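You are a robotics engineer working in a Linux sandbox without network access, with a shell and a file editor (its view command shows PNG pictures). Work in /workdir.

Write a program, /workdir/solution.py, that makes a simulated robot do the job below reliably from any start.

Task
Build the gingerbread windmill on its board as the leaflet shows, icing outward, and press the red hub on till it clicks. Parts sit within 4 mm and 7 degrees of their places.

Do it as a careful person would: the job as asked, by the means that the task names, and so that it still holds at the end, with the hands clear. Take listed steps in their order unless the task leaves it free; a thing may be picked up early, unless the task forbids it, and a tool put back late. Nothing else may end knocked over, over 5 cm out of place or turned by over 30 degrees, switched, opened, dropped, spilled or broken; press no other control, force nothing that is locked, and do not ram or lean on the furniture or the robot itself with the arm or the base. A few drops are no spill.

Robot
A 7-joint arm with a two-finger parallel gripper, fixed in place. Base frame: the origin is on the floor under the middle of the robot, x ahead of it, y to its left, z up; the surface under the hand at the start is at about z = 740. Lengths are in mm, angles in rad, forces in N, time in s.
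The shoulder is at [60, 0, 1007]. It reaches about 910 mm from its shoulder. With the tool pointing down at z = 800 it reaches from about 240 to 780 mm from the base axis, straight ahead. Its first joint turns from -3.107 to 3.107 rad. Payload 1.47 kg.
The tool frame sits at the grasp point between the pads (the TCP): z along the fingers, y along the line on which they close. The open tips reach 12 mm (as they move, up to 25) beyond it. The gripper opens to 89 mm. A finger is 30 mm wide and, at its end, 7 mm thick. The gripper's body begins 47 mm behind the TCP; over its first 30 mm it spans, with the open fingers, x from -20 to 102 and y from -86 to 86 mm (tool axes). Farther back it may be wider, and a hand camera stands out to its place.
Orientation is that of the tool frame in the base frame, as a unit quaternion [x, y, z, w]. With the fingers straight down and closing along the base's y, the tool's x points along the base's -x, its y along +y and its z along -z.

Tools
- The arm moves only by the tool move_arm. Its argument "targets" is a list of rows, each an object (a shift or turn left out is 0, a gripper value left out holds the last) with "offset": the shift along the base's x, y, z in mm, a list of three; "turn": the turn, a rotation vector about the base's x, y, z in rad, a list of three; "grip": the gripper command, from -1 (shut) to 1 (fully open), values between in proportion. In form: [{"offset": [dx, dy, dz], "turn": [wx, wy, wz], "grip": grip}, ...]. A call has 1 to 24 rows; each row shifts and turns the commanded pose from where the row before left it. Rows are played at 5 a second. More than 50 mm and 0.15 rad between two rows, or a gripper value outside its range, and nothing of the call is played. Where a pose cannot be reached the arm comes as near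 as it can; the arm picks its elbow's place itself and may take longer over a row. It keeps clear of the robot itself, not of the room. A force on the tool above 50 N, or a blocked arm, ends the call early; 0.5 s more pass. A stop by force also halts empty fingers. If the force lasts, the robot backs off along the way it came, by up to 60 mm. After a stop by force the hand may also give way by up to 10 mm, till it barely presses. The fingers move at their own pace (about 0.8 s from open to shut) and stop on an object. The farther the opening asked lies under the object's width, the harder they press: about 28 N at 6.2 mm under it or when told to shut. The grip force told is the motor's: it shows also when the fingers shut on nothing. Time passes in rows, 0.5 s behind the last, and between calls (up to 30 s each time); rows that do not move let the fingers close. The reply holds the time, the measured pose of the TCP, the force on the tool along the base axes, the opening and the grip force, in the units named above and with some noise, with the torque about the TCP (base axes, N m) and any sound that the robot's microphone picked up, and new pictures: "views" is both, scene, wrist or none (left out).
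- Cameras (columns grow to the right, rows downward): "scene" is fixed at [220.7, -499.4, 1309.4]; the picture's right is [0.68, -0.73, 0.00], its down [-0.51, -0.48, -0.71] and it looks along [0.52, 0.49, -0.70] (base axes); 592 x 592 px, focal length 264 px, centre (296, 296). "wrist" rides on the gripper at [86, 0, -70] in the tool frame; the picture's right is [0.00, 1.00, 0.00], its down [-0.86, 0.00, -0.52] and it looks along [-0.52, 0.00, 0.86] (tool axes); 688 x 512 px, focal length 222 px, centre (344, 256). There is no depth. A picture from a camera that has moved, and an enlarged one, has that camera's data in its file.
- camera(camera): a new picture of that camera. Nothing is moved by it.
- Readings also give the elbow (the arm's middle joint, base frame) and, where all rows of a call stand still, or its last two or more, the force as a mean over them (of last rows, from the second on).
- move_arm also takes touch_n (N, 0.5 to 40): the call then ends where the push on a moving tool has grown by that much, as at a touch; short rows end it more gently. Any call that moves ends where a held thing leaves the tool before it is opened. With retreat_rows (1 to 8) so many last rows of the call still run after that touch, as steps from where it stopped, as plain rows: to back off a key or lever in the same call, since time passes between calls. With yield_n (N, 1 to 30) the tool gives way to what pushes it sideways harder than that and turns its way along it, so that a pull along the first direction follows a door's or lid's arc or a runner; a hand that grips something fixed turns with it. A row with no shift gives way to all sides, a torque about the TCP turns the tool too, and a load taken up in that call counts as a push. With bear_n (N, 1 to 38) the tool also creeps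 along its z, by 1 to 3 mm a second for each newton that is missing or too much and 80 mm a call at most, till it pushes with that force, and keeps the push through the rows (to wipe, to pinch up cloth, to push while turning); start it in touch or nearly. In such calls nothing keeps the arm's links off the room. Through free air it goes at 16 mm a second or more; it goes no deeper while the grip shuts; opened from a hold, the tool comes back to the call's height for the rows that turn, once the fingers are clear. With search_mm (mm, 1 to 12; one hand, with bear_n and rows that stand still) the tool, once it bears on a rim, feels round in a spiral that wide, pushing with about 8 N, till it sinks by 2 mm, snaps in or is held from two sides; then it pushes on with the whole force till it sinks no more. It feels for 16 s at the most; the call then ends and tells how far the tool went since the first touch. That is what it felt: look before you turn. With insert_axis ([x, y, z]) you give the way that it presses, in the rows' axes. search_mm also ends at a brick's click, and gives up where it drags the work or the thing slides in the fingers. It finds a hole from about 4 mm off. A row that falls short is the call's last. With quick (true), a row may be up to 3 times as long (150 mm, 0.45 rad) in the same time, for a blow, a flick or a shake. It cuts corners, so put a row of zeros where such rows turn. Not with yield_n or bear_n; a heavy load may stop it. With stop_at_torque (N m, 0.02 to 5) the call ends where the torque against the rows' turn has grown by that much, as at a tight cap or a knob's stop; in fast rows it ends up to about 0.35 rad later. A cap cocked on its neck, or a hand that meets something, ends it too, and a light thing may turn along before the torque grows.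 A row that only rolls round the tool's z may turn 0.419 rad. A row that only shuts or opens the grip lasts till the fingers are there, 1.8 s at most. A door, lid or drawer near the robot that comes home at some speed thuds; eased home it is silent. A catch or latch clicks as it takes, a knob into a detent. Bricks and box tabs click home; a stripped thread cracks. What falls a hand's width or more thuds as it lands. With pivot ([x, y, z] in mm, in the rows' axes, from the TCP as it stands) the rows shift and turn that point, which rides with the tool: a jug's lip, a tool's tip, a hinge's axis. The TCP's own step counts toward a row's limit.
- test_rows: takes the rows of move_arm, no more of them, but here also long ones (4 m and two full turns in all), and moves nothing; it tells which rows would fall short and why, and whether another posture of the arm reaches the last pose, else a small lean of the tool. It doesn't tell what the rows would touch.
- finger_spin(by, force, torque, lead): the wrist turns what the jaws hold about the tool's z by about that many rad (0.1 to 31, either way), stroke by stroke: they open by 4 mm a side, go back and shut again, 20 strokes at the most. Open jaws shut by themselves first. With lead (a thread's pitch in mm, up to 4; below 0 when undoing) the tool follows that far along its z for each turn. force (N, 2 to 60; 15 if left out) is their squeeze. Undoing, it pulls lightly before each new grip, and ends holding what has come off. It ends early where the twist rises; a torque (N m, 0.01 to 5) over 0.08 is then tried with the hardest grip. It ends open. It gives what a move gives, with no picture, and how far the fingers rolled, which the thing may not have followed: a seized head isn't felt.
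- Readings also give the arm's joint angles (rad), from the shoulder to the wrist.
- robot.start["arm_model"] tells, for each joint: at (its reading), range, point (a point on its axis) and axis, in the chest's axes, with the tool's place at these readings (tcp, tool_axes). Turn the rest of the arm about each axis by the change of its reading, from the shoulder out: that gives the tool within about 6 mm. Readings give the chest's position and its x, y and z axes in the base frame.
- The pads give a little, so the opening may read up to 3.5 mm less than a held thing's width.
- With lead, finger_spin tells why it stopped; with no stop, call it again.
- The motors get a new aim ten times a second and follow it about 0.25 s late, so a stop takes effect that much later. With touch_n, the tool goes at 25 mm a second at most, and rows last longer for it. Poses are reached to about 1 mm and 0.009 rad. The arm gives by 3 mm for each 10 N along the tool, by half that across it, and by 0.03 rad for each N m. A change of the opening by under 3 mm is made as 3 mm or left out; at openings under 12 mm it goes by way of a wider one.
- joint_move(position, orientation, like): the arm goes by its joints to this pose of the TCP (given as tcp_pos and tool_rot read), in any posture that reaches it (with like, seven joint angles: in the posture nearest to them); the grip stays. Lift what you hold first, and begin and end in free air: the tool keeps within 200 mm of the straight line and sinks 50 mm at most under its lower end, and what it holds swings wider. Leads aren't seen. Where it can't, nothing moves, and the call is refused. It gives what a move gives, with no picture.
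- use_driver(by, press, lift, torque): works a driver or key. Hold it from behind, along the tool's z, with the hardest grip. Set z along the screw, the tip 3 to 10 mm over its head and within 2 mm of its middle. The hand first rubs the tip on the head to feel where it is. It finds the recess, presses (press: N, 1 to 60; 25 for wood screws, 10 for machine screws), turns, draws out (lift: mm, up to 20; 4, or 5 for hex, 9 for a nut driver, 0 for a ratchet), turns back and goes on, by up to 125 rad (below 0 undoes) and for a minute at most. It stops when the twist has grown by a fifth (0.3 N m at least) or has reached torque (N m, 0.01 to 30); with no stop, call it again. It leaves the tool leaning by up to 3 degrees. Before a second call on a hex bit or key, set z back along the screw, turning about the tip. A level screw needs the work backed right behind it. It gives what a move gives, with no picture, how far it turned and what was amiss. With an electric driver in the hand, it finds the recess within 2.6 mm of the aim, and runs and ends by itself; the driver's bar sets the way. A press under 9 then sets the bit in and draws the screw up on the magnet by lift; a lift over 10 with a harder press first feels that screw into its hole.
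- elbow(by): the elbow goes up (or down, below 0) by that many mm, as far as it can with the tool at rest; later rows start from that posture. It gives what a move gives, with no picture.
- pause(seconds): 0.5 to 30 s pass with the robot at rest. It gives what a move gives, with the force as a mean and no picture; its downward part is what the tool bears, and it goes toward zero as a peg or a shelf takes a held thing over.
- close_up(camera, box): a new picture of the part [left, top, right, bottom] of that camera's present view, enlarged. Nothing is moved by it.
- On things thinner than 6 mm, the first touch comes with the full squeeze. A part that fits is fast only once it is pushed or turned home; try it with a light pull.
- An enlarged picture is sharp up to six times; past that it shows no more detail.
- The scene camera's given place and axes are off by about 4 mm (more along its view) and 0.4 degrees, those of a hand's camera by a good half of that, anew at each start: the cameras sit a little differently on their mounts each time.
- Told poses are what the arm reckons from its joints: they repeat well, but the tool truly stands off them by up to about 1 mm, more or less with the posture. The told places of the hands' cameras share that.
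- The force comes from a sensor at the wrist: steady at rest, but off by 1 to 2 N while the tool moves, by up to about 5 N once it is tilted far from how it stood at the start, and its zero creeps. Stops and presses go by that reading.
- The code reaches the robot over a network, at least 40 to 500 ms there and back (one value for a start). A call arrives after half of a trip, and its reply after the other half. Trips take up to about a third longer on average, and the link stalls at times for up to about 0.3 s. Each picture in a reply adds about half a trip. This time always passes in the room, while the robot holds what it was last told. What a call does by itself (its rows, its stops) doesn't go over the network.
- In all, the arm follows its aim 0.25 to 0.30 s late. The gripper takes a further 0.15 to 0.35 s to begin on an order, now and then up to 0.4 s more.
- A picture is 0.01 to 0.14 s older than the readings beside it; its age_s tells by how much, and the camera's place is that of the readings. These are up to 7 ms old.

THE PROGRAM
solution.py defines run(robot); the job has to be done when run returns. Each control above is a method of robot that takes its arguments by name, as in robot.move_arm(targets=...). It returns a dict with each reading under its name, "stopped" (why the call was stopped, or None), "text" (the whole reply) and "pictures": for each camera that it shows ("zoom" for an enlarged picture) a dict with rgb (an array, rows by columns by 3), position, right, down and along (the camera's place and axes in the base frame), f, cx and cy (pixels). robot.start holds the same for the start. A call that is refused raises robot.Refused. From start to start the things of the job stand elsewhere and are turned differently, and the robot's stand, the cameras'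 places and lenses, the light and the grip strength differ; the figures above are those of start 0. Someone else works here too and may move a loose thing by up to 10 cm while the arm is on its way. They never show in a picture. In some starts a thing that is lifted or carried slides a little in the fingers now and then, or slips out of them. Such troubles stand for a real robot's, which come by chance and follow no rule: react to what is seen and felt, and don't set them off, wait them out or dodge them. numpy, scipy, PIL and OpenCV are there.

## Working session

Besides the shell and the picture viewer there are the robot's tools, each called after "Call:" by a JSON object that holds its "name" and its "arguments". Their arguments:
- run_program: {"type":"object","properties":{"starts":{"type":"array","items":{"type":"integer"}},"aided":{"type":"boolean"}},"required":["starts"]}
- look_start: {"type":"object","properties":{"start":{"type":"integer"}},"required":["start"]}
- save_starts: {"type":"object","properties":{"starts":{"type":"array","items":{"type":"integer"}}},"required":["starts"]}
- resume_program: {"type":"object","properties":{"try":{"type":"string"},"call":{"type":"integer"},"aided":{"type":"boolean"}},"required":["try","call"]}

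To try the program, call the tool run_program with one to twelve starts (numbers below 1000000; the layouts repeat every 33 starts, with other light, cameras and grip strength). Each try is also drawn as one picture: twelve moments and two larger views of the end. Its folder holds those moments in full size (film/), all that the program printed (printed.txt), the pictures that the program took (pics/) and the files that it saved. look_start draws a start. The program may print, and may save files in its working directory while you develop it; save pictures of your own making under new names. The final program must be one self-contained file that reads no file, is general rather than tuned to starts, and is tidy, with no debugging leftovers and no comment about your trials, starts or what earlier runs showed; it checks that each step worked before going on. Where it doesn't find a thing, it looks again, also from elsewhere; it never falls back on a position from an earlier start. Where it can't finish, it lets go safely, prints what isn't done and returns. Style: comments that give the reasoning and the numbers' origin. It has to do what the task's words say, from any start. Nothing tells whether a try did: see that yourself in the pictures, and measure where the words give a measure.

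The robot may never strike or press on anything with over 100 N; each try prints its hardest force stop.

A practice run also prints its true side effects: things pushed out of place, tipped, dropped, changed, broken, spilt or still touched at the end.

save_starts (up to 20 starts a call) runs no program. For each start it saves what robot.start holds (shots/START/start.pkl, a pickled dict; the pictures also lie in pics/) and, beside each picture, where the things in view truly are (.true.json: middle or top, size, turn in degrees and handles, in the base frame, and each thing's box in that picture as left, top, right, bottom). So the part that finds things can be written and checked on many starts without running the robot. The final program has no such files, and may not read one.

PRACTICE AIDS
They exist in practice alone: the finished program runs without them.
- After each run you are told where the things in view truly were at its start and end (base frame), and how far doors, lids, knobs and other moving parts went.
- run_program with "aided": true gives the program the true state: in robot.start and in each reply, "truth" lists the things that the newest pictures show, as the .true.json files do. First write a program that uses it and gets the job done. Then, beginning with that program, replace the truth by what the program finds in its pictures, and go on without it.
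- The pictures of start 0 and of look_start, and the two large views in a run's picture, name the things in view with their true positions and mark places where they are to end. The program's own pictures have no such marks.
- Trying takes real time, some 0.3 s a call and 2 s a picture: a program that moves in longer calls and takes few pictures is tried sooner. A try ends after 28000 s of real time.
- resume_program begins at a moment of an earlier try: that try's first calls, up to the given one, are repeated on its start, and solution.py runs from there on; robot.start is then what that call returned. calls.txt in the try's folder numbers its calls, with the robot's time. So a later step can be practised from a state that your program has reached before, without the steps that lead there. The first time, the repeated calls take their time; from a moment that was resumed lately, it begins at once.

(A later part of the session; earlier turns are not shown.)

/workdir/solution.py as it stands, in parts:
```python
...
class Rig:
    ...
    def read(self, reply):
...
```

```bash
cd /workdir && cat src/i_grasp.py src/k_seats.py; cat devh.py s4.py mk.py
```

```text
# ------------------------------------------------------- choosing the grasps

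# pose: the tool in the part's frame; width: of the part between the pads; gape: of the jaws as they come and go;
# depth: how far the tips pass the part's top; shut: the opening that is asked for, 0 for a full grip.
Grasp = collections.namedtuple("Grasp", "cost pose width gape depth shut", defaults=[0])
# A way to take a part or to set it down: its pose then, the shift that frees it from its rack or seat,
# and how that pose lies to the one in which it rests.
Berth = collections.namedtuple("Berth", "cost pose out offset", defaults=[np.eye(4)])
Stance = collections.namedtuple("Stance", "cost berth q")
Plan = collections.namedtuple("Plan", "cost grasp pick drop")

PLAY = 10           # the jaws stand this much wider than the part when they come and go
STANDOFF = 12       # free way left before a part or a seat, for the last look
ACROSS = pose(turn=EZ * np.pi / 2)


def pinches(solid, contact, width, plane, tilts, depths, step):
    """Grasps that close along y of `plane`, on `contact` points that lie in its x and z.

    The tool comes from above, tilted within that plane. A grasp is better the more of the contact
    the pads cover, the shorter the lever of the part's weight, and the more upright the tool.
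    """
    found = []
    palm = [a[10:] for a in hand_boxes(round(width))]
    for tilt, side in itertools.product(tilts, (1, -1)):
        base = plane @ pose(turn=EY * tilt * DEG) @ frame((0, 0, 0), side * EX, -EZ)
        across, _, along = apply(inv(base), contact).T
        body = apply(inv(base), solid.cloud[::2])
        for x, depth in itertools.product(np.arange(-90, 91, step), depths):
            strip = np.abs(across - x) < 14
            if not strip.any():
                continue
            tip = along[strip].min() + depth
            tcp = np.array([x, 0, tip - reach_of_tips(width)])
            covered = strip & (along < tip - 1)
            if covered.any() and box_distance(*palm, body - tcp) > 5:
                lever = np.linalg.norm((contact[covered].mean(0) - contact.mean(0))[:2])
                off_centre = across[covered].mean() - x
                # The camera sees the part's foot better when the tilt brings the camera down.
                cost = (0.5 * (tilt / 45) ** 2 + 0.3 * (lever / 50) ** 2 + 0.3 * (off_centre / 10) ** 2
                        + 0.004 * max(-side * tilt, 0))
                top = body[np.abs(body[:, 0] - x) < 20, 2].min()
                found.append((covered.sum(), cost, base @ pose(tcp), tip - top))
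    most = max(f[0] for f in found)
    return sorted((Grasp(cost + 1.5 * (1 - n / most) ** 2, T, width, width + PLAY, depth)
                   for n, cost, T, depth in found if n > 0.18 * most), key=lambda g: g.cost)


@functools.lru_cache(maxsize=None)
def face_points(solid):
    """Points all over the middle plane of a biscuit."""
    loops = [np.float32(loop[:, [0, 2]]) for loop in next(f for f in solid.faces if f[1][1] < -0.99)[0]]
    grid = patch(*np.c_[solid.low, solid.high][[0, 2]], step=2)[:, :2]
    return np.array([(x, 0, z) for x, z in grid if sum(cv2.pointPolygonTest(p, (x, z), False) > 0 for p in loops) == 1])


@functools.lru_cache(maxsize=None)
def grasps_of(kind, all_round=False):
    """Biscuits are taken by their faces, round parts across their axis: from above, or else from all other sides."""
    solid, others = SOLIDS[kind], range(75, 286, 15)
    if kind == "sack":
        # Marzipan keeps a dent from 7 N on. It gives 1 mm for each newton, and a sack weighs a sixth of that.
        return [grasp._replace(shut=26.9) for grasp in pinches(
            solid, np.linspace(3 * EZ, 20 * EZ, 18), 28, FLAT, others[:5] if all_round else range(0, 61, 10), (7, 10, 13, 16), 5)]
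    if kind in ("axle", "hub", "stick"):
        ends, width, depths = dict(axle=((-COLLAR, 0), 24, (8, 13)), hub=((-15, 0), 24, (9, 14)),
                                   stick=((-50, 50), 16, (3.5, 5, 8)))[kind]
        tilts = (-90, -70, -55, 55, 70, 90) if all_round else range(-40, 41, 10)
        return pinches(solid, np.linspace(*ends, 30)[:, None] * EY, width, ACROSS, tilts, depths, 15 if kind == "stick" else 3)
    if all_round:
        return pinches(solid, face_points(solid), 2 * HALF, FLAT, others, (14, 24), 20)
    return pinches(solid, face_points(solid), 2 * HALF, FLAT, range(-60, 61, 15), (14, 19, 24, 30), 10)


def hub_end_grasps():
    disc = patch((-12, 12), (-12, 12), step=1.5)[:, [0, 2, 1]]
    disc = disc[np.linalg.norm(disc, axis=1) < 11] - 8 * EY
    return pinches(SOLIDS["hub"], disc, 16, pose(-8 * EY), [0], (9, 10), 30)


# Where two edges of a biscuit face away from each other: their middle (x, z), their slope and how far apart they are.
# Walls and gables are too wide for the jaws, so there the fingers go into the two slots, next to their roots.
RIMS = dict(wall=[(0, 59, 0, 63.5)], gable=[(0, 40.5, 0, 59.5)],
            roof=[(x, 37, 90, 74) for x in (0, -20, 20)], fork=[(0, 30, 0, 54), (0, 52, 0, 40)],
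            point=[(0, 30, 0, 54), (0, 52, 0, 40)], fence=[(0, 18, 0, 66), (0, 27, 0, 66), (9, 21.5, 90, 43)],
            sail=[(r * np.sin(a * DEG), r * np.cos(a * DEG), a, 28) for a in (45, 135, 225, 315) for r in (38, 55)])


def shallow_grasps(plane, width, gape, tilts, cost):
    """Grasps that reach 6 mm under the origin of a plane; leaning pads get there with a corner only."""
    for side, tilt in itertools.product((1, -1), np.radians(tilts)):
        corner = (2 * (np.tan(tilt) - 1 / np.tan(tilt)) if tilt else 0, 0, -6)     # centres the pads' triangle
        tool = plane @ pose(corner, EY * tilt) @ frame((-15 * np.sign(tilt), 0, reach_of_tips(width)), side * EX, -EZ)
        yield Grasp(cost + 0.2 * tilt ** 2, tool, width, gape, 6 / np.cos(tilt))


def edge_grasps(kind):
    """Grasps for a biscuit that lies flat, on either face.

    Edge to edge it is soft, and keeps a dent from 7 N on; asking for 1.7 mm less than its width gives 4 N.
    """
    found, slotted = [], kind in ("wall", "gable")
    for (x, z, slope, width), face in itertools.product(RIMS.get(kind, ()), (EY, -EY)):
        plane = pose((x, 0, z), EY * slope * DEG) @ frame(face * HALF, EZ, face)
        lever = np.linalg.norm((x, 0, z) - face_points(SOLIDS[kind]).mean(0))
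        tilts = [side * tilt for tilt in (15, 30, 45, 60)[slotted:] for side in (1, -1)]
        found += [grasp._replace(shut=width - 1.7) for grasp in shallow_grasps(
            plane, width, width + (2 * (SLOT - HALF) if slotted else PLAY), tilts, 1 + 0.5 * (lever / 20) ** 2)]
    return found


def backed(tool, grasp):
    """The tool drawn back along its fingers till they are clear of the part."""
    return tool @ pose(-EZ * (grasp.depth + STANDOFF))


class End:
    """One end of a carry. Tells how well each grasp serves there, and keeps what it has worked out."""

    def __init__(self, rig, berths, but):
        self.rig, self.berths, self.reachable, self.best = rig, berths, {}, {}
        cloud = rig.cloud(but)
        distance = np.linalg.norm(cloud - berths[0].pose[:3, 3], axis=1)
        self.coarse = cloud[::4]
        self.near = np.vstack([cloud[distance < 130], self.coarse[(distance[::4] >= 130) & (distance[::4] < 400)]])

    def reach(self, grasps):
        """Find the berths at which the arm can come, go and free the part, the easiest first."""
        grasps, arm = [g for g in grasps if id(g) not in self.reachable], self.rig.arm
        pairs = list(itertools.product(grasps, self.berths))
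        if not pairs:
            return
        tools = np.array([berth.pose @ grasp.pose for grasp, berth in pairs])
        q, cost = arm.postures(tools)
        for others in ([backed(T, grasp) for T, (grasp, _) in zip(tools, pairs)],
                       [shifted(T, berth.out) for T, (_, berth) in zip(tools, pairs)]):
            alive = np.flatnonzero(np.isfinite(cost))
            if len(alive):
                there, reached = arm.follow(np.array(others)[alive], q[alive])
                steady = reached & (np.abs(there - q[alive]).max(1) < 1)
                cost[alive] = np.where(steady, np.maximum(cost[alive], arm.strain(there)), np.inf)
        found = [Stance(c + berth.cost, berth, posture) for c, (_, berth), posture in zip(cost, pairs, q)]
        for k, grasp in enumerate(grasps):
            self.reachable[id(grasp)] = sorted(found[k * len(self.berths):][:len(self.berths)], key=lambda s: s.cost)

    def least(self, grasp):
        return self.reachable[id(grasp)][0].cost

    def stance(self, grasp):
        """The cheapest stance once tight places and past failures are paid for; it costs infinity if there is none."""
        if id(grasp) not in self.best:
            best = Stance(np.inf, None, None)
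            for stance in self.reachable[id(grasp)]:
                if stance.cost >= best.cost:
                    break
                room = self.room(grasp, stance.berth)
                cost = stance.cost + 0.8 * (1 - room / 6) ** 2 + 2 * self.rig.failures(stance.berth.pose @ grasp.pose)
                if room >= 0.7 and cost < best.cost and self.rig.arm_room(stance.q[None], self.coarse) > 12:
                    best = stance._replace(cost=cost)
            self.best[id(grasp)] = best
        return self.best[id(grasp)]

    def serving(self, grasps):
        """Those of the grasps that can be used here, the best first."""
        self.reach(grasps)
        return sorted((g for g in grasps if self.stance(g).berth), key=lambda g: g.cost)

    def room(self, grasp, berth):
        tool, room = berth.pose @ grasp.pose, 6
        for T, opening in ([(tool, grasp.gape), (tool, grasp.width)]
                           + [(between(tool, backed(tool, grasp), s), grasp.gape) for s in (0.5, 1)]
                           + [(shifted(tool, berth.out * s), grasp.width) for s in (0.3, 0.6, 1)]):
            room = self.rig.hand_room(T, opening, self.near, enough=room)
            if room < 0.7:
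                break
        return room


def plan(grasps, pick, drop):
    """The cheapest grasp that serves at both ends; the plan costs infinity if there is none."""
    best = Plan(np.inf, None, None, None)
    for first in range(0, len(grasps), 12):
        # Savings of under 0.3 are not worth a longer search.
        batch = [g for g in grasps[first:first + 12] if g.cost < best.cost - 0.3]
        pick.reach(batch)
        drop.reach(batch)
        for grasp in batch:
            if grasp.cost + pick.least(grasp) + drop.least(grasp) < best.cost:
                if grasp.cost + pick.least(grasp) + drop.stance(grasp).cost < best.cost:
                    here, there = pick.stance(grasp), drop.stance(grasp)
                    best = min(best, Plan(grasp.cost + here.cost + there.cost, grasp, here, there), key=lambda p: p.cost)
    return best

# ------------------------------------------------------- what the leaflet shows

# pose: of the part on the board (or on a tray); out: the shift that frees it; anchors: the parts that it goes onto.
Seat = collections.namedtuple("Seat", "name kind pose out anchors tray", defaults=[None])


def pair_of(kind, make, out, anchors=()):
    """The seats of a left and a right part; `make` gives the pose for the side's sign along the board's x."""
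    return [Seat(f"{side} {kind}", kind, make(sign), out, [a.replace("*", side) for a in anchors])
            for side, sign in (("left", -1), ("right", 1))]


def roof_pose(sign):
    """A roof lies on the gables' 45 degree slopes, with its eave in their notches at (56.2, 98.2)."""
    return frame((sign * 56.2, 30, 98.2), sign * EY, (-sign, 0, 1)) @ pose(-HALF * EY)


WALLS, GABLES, FENCES = ["left wall", "right wall"], ["front gable", "back gable"], ["left fence", "right fence"]
STEPS = [
    pair_of("wall", lambda s: pose((34 * s, 30, 0), EZ * s * np.pi / 2), 7 * EZ),
    [Seat("front gable", "gable", pose((0, -6, 0)), 100 * EZ, WALLS),
     Seat("back gable", "gable", pose((0, 66, 0), EZ * np.pi), 100 * EZ, WALLS)],
    [Seat("axle", "axle", pose((0, -9.5, RIDGE)), -86 * EY, GABLES)],
    [Seat("sail", "sail", pose((0, -10.2 - COLLAR - HALF, RIDGE)), -(PIN - COLLAR) * EY, ["axle"])],
    [Seat("hub", "hub", pose((0, -10.5 - STUB, RIDGE)), -(PIN - STUB) * EY, ["axle"])],
    pair_of("roof", roof_pose, 8 * EZ, GABLES),
    [Seat("stick", "stick", pose((0, 30, 158.3)), 6 * EZ, GABLES)],
    pair_of("fork", lambda s: pose((108 * s, 45, 0)), 7 * EZ),
    pair_of("point", lambda s: pose((108 * s, 45, 0), EZ * np.pi / 2), 72 * EZ, ["* fork"]),
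    pair_of("fence", lambda s: pose((103 * s, -75, 0)), 7 * EZ),
    pair_of("sack", lambda s: pose((30 * s, -82, 0)), 5 * EZ)]
SEATS = {seat.name: seat for step in STEPS for seat in step}


def resting_places(packing, kind):
    """Poses in which a tray can take a part, and how high the part has to be lifted out of each."""
    if kind == "sack":      # two lanes between the grooves are bare on either tray
        return [(pose((x, y, 0)), 3) for x in (-110, 0, 110) for y in (0, 85)]
    if kind in ("axle", "stick"):
        return [(rack_pose(packing, kind), 14)] if kind in packing else []
    places = []
    for groove, way in itertools.product(sorted(set(packing) & set(GROOVES)), (0, np.pi)):
        spot, (half, height) = pose((*packing[groove], 0), EZ * way), GROOVES[groove]
        if kind == "hub":       # it lies on the edges of the two rails
            places.append((spot @ pose(EZ * (height + np.sqrt(12 ** 2 - SLOT ** 2)), EZ * np.pi / 2) @ pose(8 * EY), 3))
        elif GROOVES[kind][1] >= height and (kind != "sail" or groove == "sail"):
            places.append((spot @ pose(EZ * RESTING.get(kind, (0,))[0]), height))
    return places


def twins(kind):
    """Turns after which a part looks the same (some of them, where it is round)."""
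    flips = [np.eye(4), pose(turn=EZ * np.pi)]
    quarters = [pose(turn=EY * k * np.pi / 2) for k in range(4)]
    rolls = [pose(turn=EY * a * DEG) for a in (0, 20, -20, 40, -40)]
    return dict(fork=flips, point=flips, fence=flips, axle=quarters, hub=rolls, roof=[np.eye(4), pose(74 * EZ, EY * np.pi)],
                sail=[a @ b for a in quarters for b in flips], stick=[a @ b for a in rolls[:3] for b in flips],
                sack=[pose(turn=EZ * a * DEG) for a in range(0, 360, 30)]).get(kind, flips[:1])


def righted(kind, place, toward):
    """Of the poses in which a part looks the same, that with its z axis most upward, or else toward the robot."""
    turns = [pose(turn=EY * a * DEG) for a in range(0, 360, 5)] if AXES.get(kind) == 1 else twins(kind)
    return max((place @ turn for turn in turns), key=lambda T: T[:3, 2] @ (EZ + 0.2 * toward))


def releases(kind):
    """Where, seen from its seat, a part may be let go, and what that costs."""
    if kind == "roof":
        # A finger is under the roof, so it is set into the notches steeper and falls the last bit.
        return [(0.6 * (a / 20) ** 2, pose((0, HALF, 2 * HALF * np.sin(a * DEG)), EX * a * DEG) @ pose(-HALF * EY))
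                for a in (4, 10, 15, 20, 25, 30, 36)]
    lifts = (0, 2, 4) if kind in ("stick", "point") else (0,)
    return [(0.08 * lift, pose(EZ * lift) @ twin) for lift in lifts for twin in twins(kind)]


@functools.lru_cache(maxsize=None)
def contacts(name, anchor):
    """The points of an anchor, in its own frame, that a seated part touches or nearly so."""
    seat, other = SEATS[name], SEATS[anchor]
    part = apply(inv(other.pose) @ seat.pose, SOLIDS[seat.kind].cloud)
    points = SOLIDS[other.kind].cloud
    return points[np.argsort(cKDTree(part).query(points)[0])[:40]]

# ======== development harness (not part of the final program)
import pickle, time, base64, traceback, re, zlib
from PIL import Image
np.set_printoptions(precision=2, suppress=True, linewidth=200)
DEV = dict(n=0, fits=0, t=0, save=True)

class Spy:
    def __init__(s, robot): s.r = robot; s.start = robot.start; s.Refused = robot.Refused
    def __getattr__(s, name):
        f = getattr(s.r, name)
        def call(**k):
            r = f(**k); DEV['n'] += 1; DEV['t'] = r.get('t', DEV['t']); DEV['last'] = r
            txt = [l for l in r['text'].split('\n') if not re.match(r'(t|tcp_pos|tool_rot|ft_force|torque|opening|finger_force|joint angles|elbow|chest \w+):', l)]
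            extra = set(r) - {'t', 'tcp_pos', 'tool_rot', 'ft_force', 'torque', 'opening', 'finger_force', 'joint angles', 'elbow', 'chest position', 'chest axes', 'stopped', 'text', 'pictures', 'mean force', 'truth', 'taken', "joints allow a turn about the tool's z of"}
            extra = {k for k in extra if 'times' not in k and 'stopped in' not in k}
            if extra: print('   #%d %s keys' % (DEV['n'], name), {k: r[k] for k in extra})
            if DEV.get('text'): print('   #%d %s t %.1f' % (DEV['n'], name, DEV['t']), [l for l in txt if not re.match('mean force|joints allow', l)])
            if 'ft_force' in r and name not in ('close_up', 'camera'):
                F = np.array(r['ft_force'])
                odd = [l for l in txt if re.search('sound|click|thud|crack|short|stop|left|slid', l, re.I)]
                if r['stopped'] or odd or np.linalg.norm(F) > 3 or DEV.get('all'):
                    print('   #%d %s F' % (DEV['n'], name), F, 'open %.1f' % r['opening'], ' | '.join(odd or [str(r['stopped'])]).replace('the force on the tool changed by as much as was asked', 'TOUCH@').split('@')[0][:150])
            return r
        return call

def overlay(fit, vi):
    v = fit.views[vi]; im = np.clip(v.rgb, 0, 255).astype(np.uint8).copy()
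    for p in fit.probes:
        if p.view is v and hasattr(p, 'trust'):
            for px, t, c in zip(p.pixels, p.trust, p.contour):
                cv2.circle(im, tuple(np.round(px * 8).astype(int)), 6, ((0, 255, 0) if c else (0, 255, 255)) if t > .15 else (255, 0, 255), -1, cv2.LINE_AA, 3)
    return im

_fit = Rig.fit
def fit_(self, views, seen, free, **o):
    was = {b: b.place for b in free}; t = time.process_time()
    DEV['fits'] += 1
    again = len(seen) == 1 and len(views) > 2 and DEV.get('lastviews') is views; DEV['lastviews'] = views
    save = DEV['save'] and not again
    if save: keep_fit('fit%03d.pkl' % DEV['fits'], self, views, seen, free)
    f = _fit(self, views, seen, free, **o)
    d = lambda b: ' '.join('%.1f' % x for x in twist(inv(was[b]) @ b.place) * [1, 1, 1, 57.3, 57.3, 57.3])
    main = set(free) | {seen[0]}
    big = lambda b: np.abs(twist(inv(was[b]) @ b.place) * [1, 1, 1, 57.3, 57.3, 57.3]).max() > .9
    if not again or f.support[seen[0]] > .45: print('  fit%d #%d' % (DEV['fits'], DEV['n']), '; '.join('%s[%s]' % (b.name, d(b)) for b in free if big(b) or b.name == 'hold' or b is seen[0]), '| sup', ' '.join('%s %.2f/%d c%.2f' % (b.name, f.support[b], f.length[b], f.cover[b]) for b in seen[:2]), '%.1fs' % (time.process_time() - t))
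    if save and views: Image.fromarray(np.hstack([np.pad(overlay(f, k), ((0, 592 - views[k].size[1]), (0, 0), (0, 0))) for k in range(len(views))[-3:]])).save('fit%03d.jpg' % DEV['fits'], quality=88)
    return f
Rig.fit = fit_

def solid_key(s):
    for k, v in list(SOLIDS.items()) + [('tray0', TRAYS[0]), ('tray1', TRAYS[1]), ('leaflet', LEAFLET)]:
        if v is s: return k

def keep_fit(name, rig, views, seen, free):
    B = list(dict.fromkeys(rig.things + list(seen) + list(free) + [rig.hold, rig.wrist, rig.scene]))
    ix = lambda b: b if b is None or b is HAND else B.index(b)
    pickle.dump(dict(bodies=[(b.name, solid_key(b.solid), b.place, ix(b.parent)) for b in B], things=[ix(b) for b in rig.things], seen=[ix(b) for b in seen], free={ix(b): s for b, s in free.items()},
                     views=[(cv2.imencode('.jpg', np.clip(v.rgb * .7, 0, 255).astype(np.uint8), [1, 97, cv2.IMWRITE_JPEG_SAMPLING_FACTOR, cv2.IMWRITE_JPEG_SAMPLING_FACTOR_444])[1], v.f, v.centre, ix(v.mount), v.tool, [(b.solid.faces, b.parent) for b in v.robot]) for v in views]), open(name, 'wb'))

def dump(job):
    rig = job.rig; ix = lambda b: None if b is None else rig.things.index(b)
    sv = job.survey
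    return dict(n=DEV['n'], start={k: v for k, v in DEV['start'].items() if k in ('arm_model', 'chest position', 'chest axes')},
                wood={c.name: np.float16(c.not_wood) for c in (rig.wrist, rig.scene)}, cams={c.name: (c.f, c.size, c.place, c.white) for c in (rig.wrist, rig.scene)},
                things=[(b.name, solid_key(b.solid), b.place, ix(b.parent)) for b in rig.things], board=ix(sv.board),
                trays=[ix(b) for b in sv.trays], parts=[ix(b) for b in sv.parts], built={k: ix(b) for k, b in job.built.items()}, sounds=rig.sounds)

def restore(robot, S):
    st = dict(robot.start); st.update(S['start']); st['pictures'] = {n: dict(f=c[0], cx=c[1][0] / 2, cy=c[1][1] / 2, rgb=np.zeros((c[1][1], c[1][0], 3), np.uint8), position=EX, right=EX, along=EZ) for n, c in S['cams'].items()}
    robot.start = DEV['start'] = st; job = Job(robot); rig = job.rig; sv = job.survey; DEV['n'] = S['n']
    so = dict(SOLIDS, tray0=TRAYS[0], tray1=TRAYS[1], leaflet=LEAFLET)
    T = rig.things = [Body(n, so[k], p) for n, k, p, _ in S['things']]
    for b, (_, _, _, par) in zip(T, S['things']): b.parent = None if par is None else T[par]
    for c in (rig.wrist, rig.scene): c.place, c.white = S['cams'][c.name][2:]
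    for c in (rig.wrist, rig.scene): c.not_wood = np.float32(S.get('wood', {}).get(c.name, c.not_wood))
    sv.board = T[S['board']]
    sv.trays, sv.parts, job.built = [T[i] for i in S['trays']], [T[i] for i in S['parts']], {k: T[i] for k, i in S['built'].items()}
    rig.sounds = S.get('sounds', ['snap'] if 'left roof' in job.built else [])
    return job

def wrap(cls, name, say):
    f = getattr(cls, name)
    def g(self, *a, **k):
        msg = say(self, *a, **k)
        if msg: print(msg)
        return f(self, *a, **k)
    setattr(cls, name, g)

def at_choose(job, seats):
    if job.rig.held is None:
        job.rig.read(job.rig.robot.pause(seconds=0.5)); job.rig.settled = True
        pickle.dump(dump(job), open('state_%d.pkl' % DEV['n'], 'wb'))
    return '== %s at call %d t %.0f' % (seats[0].name if len(seats) == 1 else seats[0].kind, DEV['n'], DEV['t'])
wrap(Job, 'choose', at_choose)
tl = lambda T: np.degrees(np.arccos(np.clip(-T[2, 2], -1, 1)))
wrap(Job, 'take', lambda j, part, g, s, *a: ' take %s w%.0f g %.2f at %s depth %.0f cost %.2f tilt %.0f q %s' % (part.name, g.width, g.cost, g.pose[:3, 3], g.depth, s.cost, tl(s.berth.pose @ g.pose), s.q))
wrap(Job, 'put', lambda j, seat, g, s, *a: ' put %s cost %.2f tilt %.0f q %s' % (seat.name, s.cost, tl(s.berth.pose @ g.pose), s.q))

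wrap(Job, 'present', lambda j, seat: ' PRESENT')
_adv = Job.advance
def adv(j, *a):
    left = _adv(j, *a); print('   left %.1f open %.1f' % (left, j.rig.opening)); return left
Job.advance = adv
_co = Job.close_on
def co_(j, g, least):
    r = _co(j, g, least)
    if g.shut: print('   gentle %.1f open %.1f grip %.1f %s' % (g.shut, j.rig.opening, j.rig.grip, r))
    return r
Job.close_on = co_
wrap(Job, 'slide_board', lambda j, seat: ' SLIDE BOARD for %s #%d' % (seat.name, DEV['n']))
_loc = Survey.locate
def loc_(s, p, *a):
    _loc(s, p, *a); T = p.at(); print('   found at', apply(T, p.solid.middle).round(), 'y', T[:3, 1], 'z', T[:3, 2], p.parent and p.parent.name)
Survey.locate = loc_
def inject(job, when):
    "dev only: let go part way through a swing"
    rig = job.rig; sw = Rig.swing; seen = collections.Counter(); rnd = np.random.default_rng(int(rig.tool[0, 3] * 100) + len(STATE))
    def swing(s, goal, q, depth=0):
        p = s.held
        if p and depth == 0 and gap(s.tool, goal)[0] > 120 and not seen[p]:
            seen[p] += 1
            if when(p, rnd):
                mid = s.q + (q - s.q) * rnd.uniform(.1, .9); sw(s, s.arm.forward(mid[None])[0][0], mid)
                print(' INJECT drop', p.name, apply(p.at(s.tool), p.solid.middle).round()); w = s.opening
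                s.robot.move_arm(targets=[dict(grip=(w + 22) / 44.5 - 1)] + [{}] * 4); s.jaws(0)
        sw(s, goal, q, depth)
    Rig.swing = swing
def report(job):
    out = []
    for n, p in job.built.items():
        d = inv(SEATS[n].pose) @ p.place
        out.append('%s %s %.0f' % (n, (SEATS[n].pose[:3, :3] @ (apply(d, p.solid.middle) - p.solid.middle)).round(1), gap(d, np.eye(4))[1] / DEG))
    print('BUILT', '; '.join(out).replace('  ', ' '))
_run = globals().get('run')
_Job = Job
wrap(Survey, 'locate', lambda s, p, spot, *a: ' LOCATE %s near %s #%d' % (p.name, spot.round(), DEV['n']))
wrap(Survey, 'follow_board', lambda s: ' FOLLOW BOARD #%d' % DEV['n'])
wrap(Job, 'inspect', lambda j: at_choose(j, [SEATS['stick']._replace(name='inspect')]))
def run(robot):
    global Job
    robot = Spy(robot); DEV['start'] = robot.start
    job = restore(robot, pickle.loads(zlib.decompress(base64.b64decode(STATE)))) if STATE else _Job(robot)
    DEV['job'] = job
    if STATE: job.survey.begin = lambda: None
    def whole():
        global Job
        Job = lambda r: job
        _run(robot)
    try:
        script(job, whole)
    except Exception:
        try: job.rig.picture(); job.rig.picture(apply(job.board.at(), job.board.solid.corners * 2), job.rig.scene); job.rig.picture(None, job.rig.scene)
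        except Exception: pass
        print('\n'.join(l for l in traceback.format_exc().split('\n') if '~~' not in l and '^^' not in l)[-900:])
    report(job)
    print('END call', DEV['n'], 't', DEV['t'])
    for l in SUMMARY[-12:]: _print(l)
    _print(' ' * max(0, 2600 - sum(len(l) for l in SUMMARY[-12:])))
SUMMARY = []; _print = print
def print(*a):
    s = ' '.join(str(x) for x in a); _print(s)
    if re.match('Trying|Giving|Not done|The |END|Traceback', s): SUMMARY.append(s[:100] if s[:5] != 'Trace' else s[-500:])
def script(job, whole):
    whole()
# mk.py script.py [state.pkl] : build a development solution.py
import sys,glob,base64,zlib
s=''.join(open(f).read() for f in sorted(glob.glob('/workdir/src/[a-w]_*.py')))
st=base64.b64encode(zlib.compress(open(sys.argv[2],'rb').read())).decode() if len(sys.argv)>2 else ''
open('/workdir/solution.py','w').write(s+open('/workdir/devh.py').read()+'\nSTATE = %r\n'%st+open(sys.argv[1]).read())
```

```bash
cd /workdir && python3 mk.py s4.py && python3 -c "import ast;ast.parse(open('solution.py').read())" && cat sm.py
```

```text
# sm.py run_dirs : short logs (only steps with something unusual)
import sys,re
for d in sys.argv[1:]:
    print('###',d); blocks=re.split(r'(?m)^(?===)',open(d+'/printed.txt').read()); quiet=[]
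    for b in blocks:
        L=[l for l in b.split('\n') if l.strip() and not l.startswith('  fit') and not (re.match(r'   #\d+ \w+ F',l) and not re.search('heard|blocked|left the|force on|short',l)) and 'keys' not in l]
        odd=[l for l in L if re.search(r'Trying|Giving|PRESENT|LOCATE|FOLLOW|SLIDE|INJECT|Trace|Error|Not done|gentle|heard: (?!snap)|left (\d\d|[2-9])|BUILT',l)]
        if b.startswith('==') and not odd: quiet.append(L[0].split(' at ')[0][3:].replace(' ','_')); continue
        if quiet: print('ok:',' '.join(quiet)); quiet=[]
        for l in L:
            if l.startswith('END'): print(l); break
            l=re.sub(r' q \[.*','',l); l=re.sub(r'\s+',' ',l)
            if l.startswith('BUILT'):
                bad=[p for p in l[6:].split('; ') if p and max(abs(float(x)) for x in re.search(r'\[(.*)\]',p)[1].split())>2]
                l='BUILT %d, >2mm: %s'%(l.count('['),'; '.join(bad))
            print(l[:200])
```

Call:
{"name": "run_program", "arguments": {"starts": [47,48,49,51]}}

```text
start 47: the program ran to its end; ended at 674 s after 374 calls; force stops 0; side effects: none; picture: runs/042_start47/film.png
truly, at the start (base frame, mm): iced windmill board middle [452.0, 291.0, 750.0], turned -36.0 degrees; gingerbread wall middle [179.0, 659.0, 798.0], turned -39.0 degrees; gingerbread gable middle [223.0, 733.0, 823.0], turned -39.0 degrees; gingerbread roof middle [295.0, 564.0, 785.0], turned -39.0 degrees; forked gingerbread tree middle [106.0, 609.0, 784.0], turned -39.0 degrees; pointed gingerbread tree middle [183.0, 546.0, 794.0], turned -39.0 degrees; gingerbread fence middle [260.0, 482.0, 769.0], turned -39.0 degrees; marzipan sack middle [236.0, 258.0, 759.0], turned -175.0 degrees; gingerbread wall middle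 [719.0, 200.0, 798.0], turned -40.0 degrees; gingerbread gable middle [838.0, 101.0, 823.0], turned -40.0 degrees; gingerbread roof middle [784.0, 36.0, 785.0], turned -40.0 degrees; forked gingerbread tree middle [668.0, 132.0, 784.0], turned -40.0 degrees; pointed gingerbread tree middle [745.0, -42.0, 794.0], turned -40.0 degrees; gingerbread fence middle [686.0, -97.0, 769.0], turned -40.0 degrees; marzipan sack middle [276.0, 516.0, 767.0], turned -56.0 degrees; gingerbread sail cross middle [351.0, 627.0, 822.0], turned -39.0 degrees
truly, at the end (base frame, mm): iced windmill board middle [452.0, 291.0, 750.0], turned -36.0 degrees; gingerbread wall middle [498.0, 295.0, 804.0], turned 53.0 degrees; gingerbread gable middle [492.0, 344.0, 829.0], turned 144.0 degrees; gingerbread roof middle [496.0, 295.0, 882.0], turned 54.0 degrees; forked gingerbread tree middle [106.0, 609.0, 784.0], turned -39.0 degrees; pointed gingerbread tree middle [183.0, 546.0, 794.0], turned -39.0 degrees; gingerbread fence middle [261.0, 482.0, 769.0], turned -39.0 degrees; marzipan sack middle [236.0, 258.0, 759.0], turned -175.0 degrees; gingerbread wall middle [443.0, 335.0, 804.0], turned -126.0 degrees; gingerbread gable middle [449.0, 286.0, 829.0], turned -36.0 degrees; gingerbread roof middle [784.0, 36.0, 785.0], turned -40.0 degrees; forked gingerbread tree middle [668.0, 132.0, 784.0], turned -40.0 degrees; pointed gingerbread tree middle [745.0, -42.0, 794.0], turned -40.0 degrees; gingerbread fence middle [686.0, -97.0, 769.0], turned -40.0 degrees; marzipan sack middle [276.0, 516.0, 767.0], turned -55.0 degrees; gingerbread sail cross middle [430.0, 262.0, 871.0], turned -36.0 degrees
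oof not in its place, right roof not in its place, stick not in its place, left fork
END call 374 t 674.0

start 48: the program ran to its end; ended at 1474 s after 780 calls; force stops 0; side effects: none; picture: runs/042_start48/film.png
truly, at the start (base frame, mm): iced windmill board middle [484.0, 1.0, 750.0], turned 2.0 degrees; gingerbread wall middle [515.0, 480.0, 798.0], turned -74.0 degrees; gingerbread gable middle [593.0, 516.0, 823.0], turned -74.0 degrees; gingerbread roof middle [557.0, 336.0, 785.0], turned -74.0 degrees; forked gingerbread tree middle [426.0, 480.0, 784.0], turned -74.0 degrees; pointed gingerbread tree middle [455.0, 384.0, 794.0], turned -74.0 degrees; gingerbread fence middle [483.0, 288.0, 769.0], turned -74.0 degrees; marzipan sack middle [464.0, 155.0, 759.0], turned 57.0 degrees; gingerbread wall middle [669.0, -215.0, 798.0], turned -88.0 degrees; gingerbread gable middle [674.0, -370.0, 823.0], turned -88.0 degrees; gingerbread roof middle [589.0, -373.0, 785.0], turned -88.0 degrees; forked gingerbread tree middle [584.0, -223.0, 784.0], turned -88.0 degrees; pointed gingerbread tree middle [505.0, -395.0, 794.0], turned -88.0 degrees; gingerbread fence middle [424.0, -388.0, 769.0], turned -88.0 degrees; marzipan sack middle [369.0, 383.0, 767.0], turned -62.0 degrees; gingerbread sail cross middle [640.0, 357.0, 822.0], turned -74.0 degrees
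truly, at the end (base frame, mm): iced windmill board middle [484.0, 1.0, 750.0], turned 2.0 degrees; gingerbread wall middle [518.0, 33.0, 804.0], turned 92.0 degrees; gingerbread gable middle [485.0, -4.0, 829.0], turned 1.0 degrees; gingerbread roof middle [516.0, 34.0, 882.0], turned 92.0 degrees; forked gingerbread tree middle [375.0, 43.0, 790.0], turned -177.0 degrees; pointed gingerbread tree middle [374.0, 43.0, 800.0], turned -87.0 degrees; gingerbread fence middle [589.0, -70.0, 775.0], turned 3.0 degrees; marzipan sack middle [457.0, -81.0, 773.0], turned -94.0 degrees; gingerbread wall middle [450.0, 31.0, 804.0], turned -88.0 degrees; gingerbread gable middle [483.0, 68.0, 829.0], turned -179.0 degrees; gingerbread roof middle [452.0, 30.0, 882.0], turned -88.0 degrees; forked gingerbread tree middle [591.0, 51.0, 790.0], turned -178.0 degrees; pointed gingerbread tree middle [591.0, 50.0, 800.0], turned 92.0 degrees; gingerbread fence middle [384.0, -77.0, 775.0], turned -178.0 degrees; marzipan sack middle [517.0, -79.0, 773.0], turned 177.0 degrees; gingerbread sail cross middle [485.0, -35.0, 871.0], turned 1.0 degrees
ain: the roof may have slid in the fingers
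Trying again: the roof may have slid in the fingers
Trying again: the roof may have slid in the fingers
Trying again: there is no free way for the arm
Trying again: there is no free way for the arm
Trying again: the point may have slid in the fingers
Trying again: the sack slipped out of the fingers
The windmill is built, and the hub has clicked.
END call 779 t 1473.9

start 49: the program ran to its end; ended at 1378 s after 783 calls; force stops 0; side effects: none; picture: runs/042_start49/film.png
truly, at the start (base frame, mm): iced windmill board middle [394.0, 435.0, 750.0], turned -143.0 degrees; gingerbread wall middle [111.0, 693.0, 798.0], turned -45.0 degrees; gingerbread gable middle [161.0, 762.0, 823.0], turned -45.0 degrees; gingerbread roof middle [217.0, 587.0, 785.0], turned -45.0 degrees; forked gingerbread tree middle [33.0, 651.0, 784.0], turned -45.0 degrees; pointed gingerbread tree middle [104.0, 580.0, 794.0], turned -45.0 degrees; gingerbread fence middle [174.0, 509.0, 769.0], turned -45.0 degrees; marzipan sack middle [310.0, 768.0, 759.0], turned 38.0 degrees; gingerbread wall middle [602.0, 321.0, 798.0], turned -29.0 degrees; gingerbread gable middle [737.0, 246.0, 823.0], turned -29.0 degrees; gingerbread roof middle [696.0, 172.0, 785.0], turned -29.0 degrees; forked gingerbread tree middle [565.0, 244.0, 784.0], turned -29.0 degrees; pointed gingerbread tree middle [673.0, 88.0, 794.0], turned -29.0 degrees; gingerbread fence middle [625.0, 23.0, 769.0], turned -29.0 degrees; marzipan sack middle [102.0, 426.0, 767.0], turned 37.0 degrees; gingerbread sail cross middle [279.0, 645.0, 822.0], turned -45.0 degrees
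truly, at the end (base frame, mm): iced windmill board middle [394.0, 435.0, 750.0], turned -143.0 degrees; gingerbread wall middle [386.0, 390.0, 804.0], turned -53.0 degrees; gingerbread gable middle [391.0, 439.0, 829.0], turned -143.0 degrees; gingerbread roof middle [439.0, 429.0, 882.0], turned 127.0 degrees; forked gingerbread tree middle [507.0, 465.0, 790.0], turned -144.0 degrees; pointed gingerbread tree middle [508.0, 465.0, 800.0], turned 126.0 degrees; gingerbread fence middle [431.0, 558.0, 775.0], turned -143.0 degrees; marzipan sack middle [321.0, 482.0, 773.0], turned -104.0 degrees; gingerbread gable middle [435.0, 381.0, 829.0], turned 37.0 degrees; gingerbread roof middle [388.0, 390.0, 882.0], turned -53.0 degrees; forked gingerbread tree middle [335.0, 335.0, 790.0], turned -143.0 degrees; pointed gingerbread tree middle [335.0, 335.0, 800.0], turned -53.0 degrees; gingerbread fence middle [267.0, 434.0, 775.0], turned -143.0 degrees; marzipan sack middle [369.0, 519.0, 773.0], turned 39.0 degrees; gingerbread sail cross middle [373.0, 462.0, 871.0], turned 37.0 degrees; liquorice axle middle [402.0, 424.0, 872.0], turned -143.0 degrees

Trying again: the fence may have slid in the fingers
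Trying again: the jaws have missed the sack
The windmill is built, and the hub has clicked.
END call 781 t 1377.7

start 51: the program ran to its end; ended at 1551 s after 800 calls; force stops 0; side effects: none; picture: runs/042_start51/film.png
truly, at the start (base frame, mm): iced windmill board middle [498.0, -70.0, 750.0], turned -85.0 degrees; gingerbread wall middle [534.0, 335.0, 798.0], turned -93.0 degrees; gingerbread gable middle [620.0, 344.0, 823.0], turned -93.0 degrees; gingerbread roof middle [527.0, 186.0, 785.0], turned -93.0 degrees; forked gingerbread tree middle [451.0, 365.0, 784.0], turned -93.0 degrees; pointed gingerbread tree middle [446.0, 265.0, 794.0], turned -93.0 degrees; gingerbread fence middle [441.0, 165.0, 769.0], turned -93.0 degrees; marzipan sack middle [353.0, 348.0, 767.0], turned 35.0 degrees; gingerbread wall middle [616.0, -344.0, 798.0], turned -95.0 degrees; gingerbread gable middle [602.0, -499.0, 823.0], turned -95.0 degrees; gingerbread roof middle [518.0, -491.0, 785.0], turned -95.0 degrees; forked gingerbread tree middle [531.0, -342.0, 784.0], turned -95.0 degrees; pointed gingerbread tree middle [431.0, -504.0, 794.0], turned -95.0 degrees; gingerbread fence middle [352.0, -487.0, 769.0], turned -95.0 degrees; marzipan sack middle [484.0, 174.0, 767.0], turned -91.0 degrees; gingerbread sail cross middle [612.0, 178.0, 822.0], turned -93.0 degrees
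truly, at the end (base frame, mm): iced windmill board middle [498.0, -70.0, 750.0], turned -85.0 degrees; gingerbread wall middle [532.0, -102.0, 804.0], turned 5.0 degrees; gingerbread gable middle [494.0, -72.0, 829.0], turned -85.0 degrees; gingerbread roof middle [532.0, -100.0, 881.0], turned 6.0 degrees; forked gingerbread tree middle [553.0, -175.0, 790.0], turned -85.0 degrees; pointed gingerbread tree middle [533.0, 41.0, 800.0], turned 4.0 degrees; gingerbread fence middle [431.0, -179.0, 775.0], turned -86.0 degrees; marzipan sack middle [419.0, -107.0, 773.0], turned -172.0 degrees; gingerbread wall middle [526.0, -34.0, 804.0], turned -175.0 degrees; gingerbread gable middle [566.0, -65.0, 829.0], turned 95.0 degrees; gingerbread roof middle [527.0, -36.0, 881.0], turned -174.0 degrees; forked gingerbread tree middle [534.0, 41.0, 790.0], turned 95.0 degrees; pointed gingerbread tree middle [554.0, -176.0, 800.0], turned 4.0 degrees; gingerbread fence middle [415.0, 26.0, 775.0], turned 94.0 degrees; marzipan sack middle [414.0, -47.0, 773.0], turned 91.0 degrees; gingerbread sail cross middle [464.0, -75.0, 871.0], turned 96.0 degrees
ng again: the sack slipped out of the fingers
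Trying again: the sack slipped out of the fingers
The windmill is built, and the hub has clicked.
END call 797 t 1550.4
```

```bash
cd /workdir && python3 sm.py runs/042_start47 runs/042_start48 runs/042_start49 runs/042_start51 | cut -c1-190
```

```text
### runs/042_start47
ok: wall left_wall gable front_gable axle sail hub hub
== roof at call 301 t 516
 take roof w7 g 0.00 at [ 0. 0. 67.] depth 32 cost 0.00 tilt 0
 put right roof cost 0.11 tilt 41
 left 1.3 open 6.5
Trying again: the roof is not seen where it was set down
 LOCATE roof near [496. 297. 882.] #330
Giving up: a roof was not found
Not done: left roof not in its place, right roof not in its place, stick not in its place, left fork not in its place, right fork not in its place, left point not in its place, right point n
BUILT 7, >2mm: sail [ 0.3 -2.4 -1.9] 2
END call 374 t 674.0
### runs/042_start48
ok: wall left_wall gable
== front gable at call 131 t 233
 take gable w7 g 0.37 at [ 14.13 0. 144.48] depth 25 cost 0.03 tilt 30
 put front gable cost 0.00 tilt 30
Trying again: the gable may have slid in the fingers
 PRESENT
 left 1.0 open 6.7
ok: axle sail hub hub
== roof at call 312 t 544
 take roof w7 g 0.06 at [-1.81 0. 70.52] depth 33 cost 0.01 tilt 15
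 put right roof cost 0.45 tilt 33
 #323 move_arm F [-0.3 -0.5 -0.2] open 0.0 stopped in row 2: the held thing left the tool; the commanded pose is now the measured one
Trying again: the roof slipped out of the fingers
 LOCATE roof near [ 589. -373. 860.] #325
 found at [ 588. -371. 784.] y [1. 0.03 0. ] z [-0. -0. 1.] tray
== roof at call 337 t 592
 take roof w7 g 0.06 at [ 8.52 0. 70.44] depth 33 cost 0.01 tilt 15
 put right roof cost 0.44 tilt 33
Trying again: the roof may have slid in the fingers
 PRESENT
 left 0.1 open 6.7
== left roof at call 373 t 655
 take roof w7 g 0.06 at [ 0. 0. 73.] depth 26 cost 0.00 tilt 0
 put left roof cost 0.37 tilt 30
Trying again: the roof may have slid in the fingers
 PRESENT
Trying again: the roof may have slid in the fingers
 PRESENT
 left 0.6 open 6.7
ok: stick fork
== left fork at call 484 t 843
 take fork w7 g 0.63 at [ 0.89 0. 73.95] depth 26 cost 0.00 tilt 15
 put left fork cost 1.69 tilt 15
Trying again: there is no free way for the arm
 PRESENT
Trying again: there is no free way for the arm
 PRESENT
 left 0.4 open 6.7
ok: point
== left point at call 554 t 992
 take point w7 g 1.36 at [-34.85 0. 40.36] depth 28 cost 0.16 tilt 30
 put left point cost 0.04 tilt 30
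Trying again: the point may have slid in the fingers
 PRESENT
 left -0.2 open 6.3
ok: fence
== left fence at call 629 t 1133
 take fence w7 g 0.19 at [20. 0. 41.95] depth 26 cost 0.02 tilt 0
 put left fence cost 1.07 tilt 0
 left 0.3 open 6.7
 LOCATE sack near [369. 382. 740.] #657
 found at [369. 383. 767.] y [-0.05 1. 0.01] z [-0. -0.01 1. ] tray
 LOCATE sack near [467. 150. 740.] #680
 found at [464. 155. 759.] y [-0.09 1. -0. ] z [-0.01 0. 1. ] None
== sack at call 692 t 1276
 take sack w28 g 0.46 at [ 2. 0. 34.72] depth 30 cost 0.00 tilt 20
 gentle 26.9 open 26.9 grip 1.1 True
 put right sack cost 0.40 tilt 20
 #718 move_arm F [-0.1 0.7 0.5] open 26.9 stopped in row 5: the held thing left the tool; the commanded pose is now the measured one
Trying again: the sack slipped out of the fingers
 LOCATE sack near [517. -79. 773.] #720
 found at [517. -79. 773.] y [-0.11 0.99 0.01] z [-0.02 -0.02 1. ] board
== left sack at call 733 t 1375
 take sack w28 g 0.46 at [ 2. 0. 34.72] depth 30 cost 0.00 tilt 20
 gentle 26.9 open 27.3 grip 0.8 True
 put left sack cost 0.44 tilt 20
 left -0.9 open 27.3
== inspect at call 766 t 1440
The windmill is built, and the hub has clicked.
BUILT 18, >2mm: sail [-0.8 -2.3 -2. ] 1
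END call 779 t 1473.9
### runs/042_start49
ok: wall right_wall gable back_gable axle sail hub
== hub at call 260 t 420
 take hub w24 g 0.35 at [ -0. -20.92 14.96] depth 20 cost 0.22 tilt 10
 put hub cost 0.06 tilt 11
 left 1.1 open 23.6
Trying again: the hub is not seen where it was set down
 LOCATE hub near [364. 473. 871.] #291
 found at [363. 474. 871.] y [ 0.6 -0.79 -0.11] z [-0.07 -0.19 0.98] board
== roof at call 319 t 522
 take roof w7 g 0.00 at [ 0. 0. 67.] depth 32 cost 0.00 tilt 0
 put left roof cost 0.27 tilt 35
Trying again: the roof may have slid in the fingers
 PRESENT
 left 0.3 open 6.5
ok: right_roof stick fork right_fork point right_point fence
== right fence at call 576 t 938
 take fence w7 g 0.19 at [20. 0. 41.95] depth 26 cost 0.02 tilt 0
 put right fence cost 0.23 tilt 0
Trying again: the fence may have slid in the fingers
 PRESENT
 left 0.3 open 5.6
 LOCATE sack near [103. 428. 740.] #613
 found at [101. 427. 767.] y [-0.09 1. -0. ] z [-0. 0. 1.] tray
 LOCATE sack near [309. 760. 740.] #635
 found at [310. 767. 759.] y [-0.03 1. 0.01] z [-0. -0.01 1. ] None
== sack at call 653 t 1120
 take sack w28 g 0.46 at [ 2. 0. 34.72] depth 30 cost 0.00 tilt 20
 gentle 26.9 open 27.3 grip 1.6 True
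 put left sack cost 0.39 tilt 20
 left -0.0 open 27.3
== right sack at call 684 t 1185
 take sack w28 g 0.91 at [ 4.43 0. 37.67] depth 27 cost 0.14 tilt 30
 #695 move_arm F [0.2 0.6 0.2] open 26.7 stopped in row 1: the held thing left the tool; the commanded pose is now the measured one
 gentle 26.9 open 29.4 grip 0.0 False
Trying again: the jaws have missed the sack
 LOCATE sack near [310. 768. 759.] #708
 found at [310. 768. 760.] y [ 0.48 -0.88 -0. ] z [-0. -0. 1.] None
== right sack at call 731 t 1286
 take sack w28 g 0.91 at [ 4.43 0. 37.67] depth 27 cost 0.13 tilt 30
 gentle 26.9 open 26.4 grip 0.7 True
 put right sack cost 0.08 tilt 30
 left -0.9 open 26.7
== inspect at call 767 t 1346
The windmill is built, and the hub has clicked.
BUILT 18, >2mm: right roof [-0.1 2.7 -0.1] 1
END call 781 t 1377.7
### runs/042_start51
ok: wall left_wall gable front_gable axle sail hub
== hub at call 261 t 455
 take hub w24 g 0.35 at [ -0. -20.92 14.96] depth 20 cost 0.24 tilt 10
 put hub cost 0.18 tilt 23
Trying again: the hub may have slid in the fingers
 PRESENT
 left 0.3 open 23.6
== roof at call 314 t 553
 take roof w7 g 0.00 at [ 0. 0. 67.] depth 32 cost 0.00 tilt 0
 put right roof cost 0.13 tilt 41
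Trying again: the roof may have slid in the fingers
 PRESENT
 left 0.3 open 5.6
ok: left_roof stick fork left_fork point left_point fence
== left fence at call 572 t 1004
 take fence w7 g 0.19 at [20. 0. 41.95] depth 26 cost 0.02 tilt 0
 put left fence cost 0.04 tilt 0
 left 9.4 open 6.5
 PRESENT
 left 0.1 open 5.9
 LOCATE sack near [484. 174. 740.] #619
 found at [485. 173. 766.] y [-0.04 1. 0. ] z [-0.01 -0. 1. ] tray
 LOCATE sack near [357. 345. 740.] #641
 found at [354. 348. 767.] y [-0.09 1. 0. ] z [-0. -0. 1.] tray
== sack at call 663 t 1209
 take sack w28 g 0.71 at [ 3.02 0. 37.54] depth 27 cost 0.00 tilt 20
 gentle 26.9 open 27.3 grip 1.2 True
 #676 move_arm F [ 0.3 1.4 -0.4] open 27.3 stopped in row 1: the held thing left the tool; the commanded pose is now the measured one
Trying again: the sack slipped out of the fingers
 LOCATE sack near [355. 348. 770.] #678
 found at [355. 348. 766.] y [ 1. 0.08 -0. ] z [ 0. -0. 1.] tray
== sack at call 702 t 1318
 take sack w28 g 0.71 at [ 3.02 0. 37.54] depth 27 cost 0.00 tilt 20
 gentle 26.9 open 26.4 grip 1.5 True
 put right sack cost 0.28 tilt 20
 left -1.0 open 26.7
== left sack at call 739 t 1404
 take sack w28 g 0.91 at [ 4.43 0. 37.67] depth 27 cost 0.00 tilt 30
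 gentle 26.9 open 26.7 grip 1.0 True
 put left sack cost 0.53 tilt 30
 #770 move_arm F [-0.3 1.4 0.7] open 26.7 stopped in row 5: the held thing left the tool; the commanded pose is now the measured one
Trying again: the sack slipped out of the fingers
 LOCATE sack near [415. -48. 772.] #772
 found at [414. -48. 773.] y [-0.06 1. 0. ] z [ 0.01 -0. 1. ] board
== inspect at call 786 t 1519
The windmill is built, and the hub has clicked.
BUILT 18, >2mm: hub [ 2.8 0.7 -0.7] 1; right point [ 2.1 1.7 -0.4] 0
END call 797 t 1550.4
```

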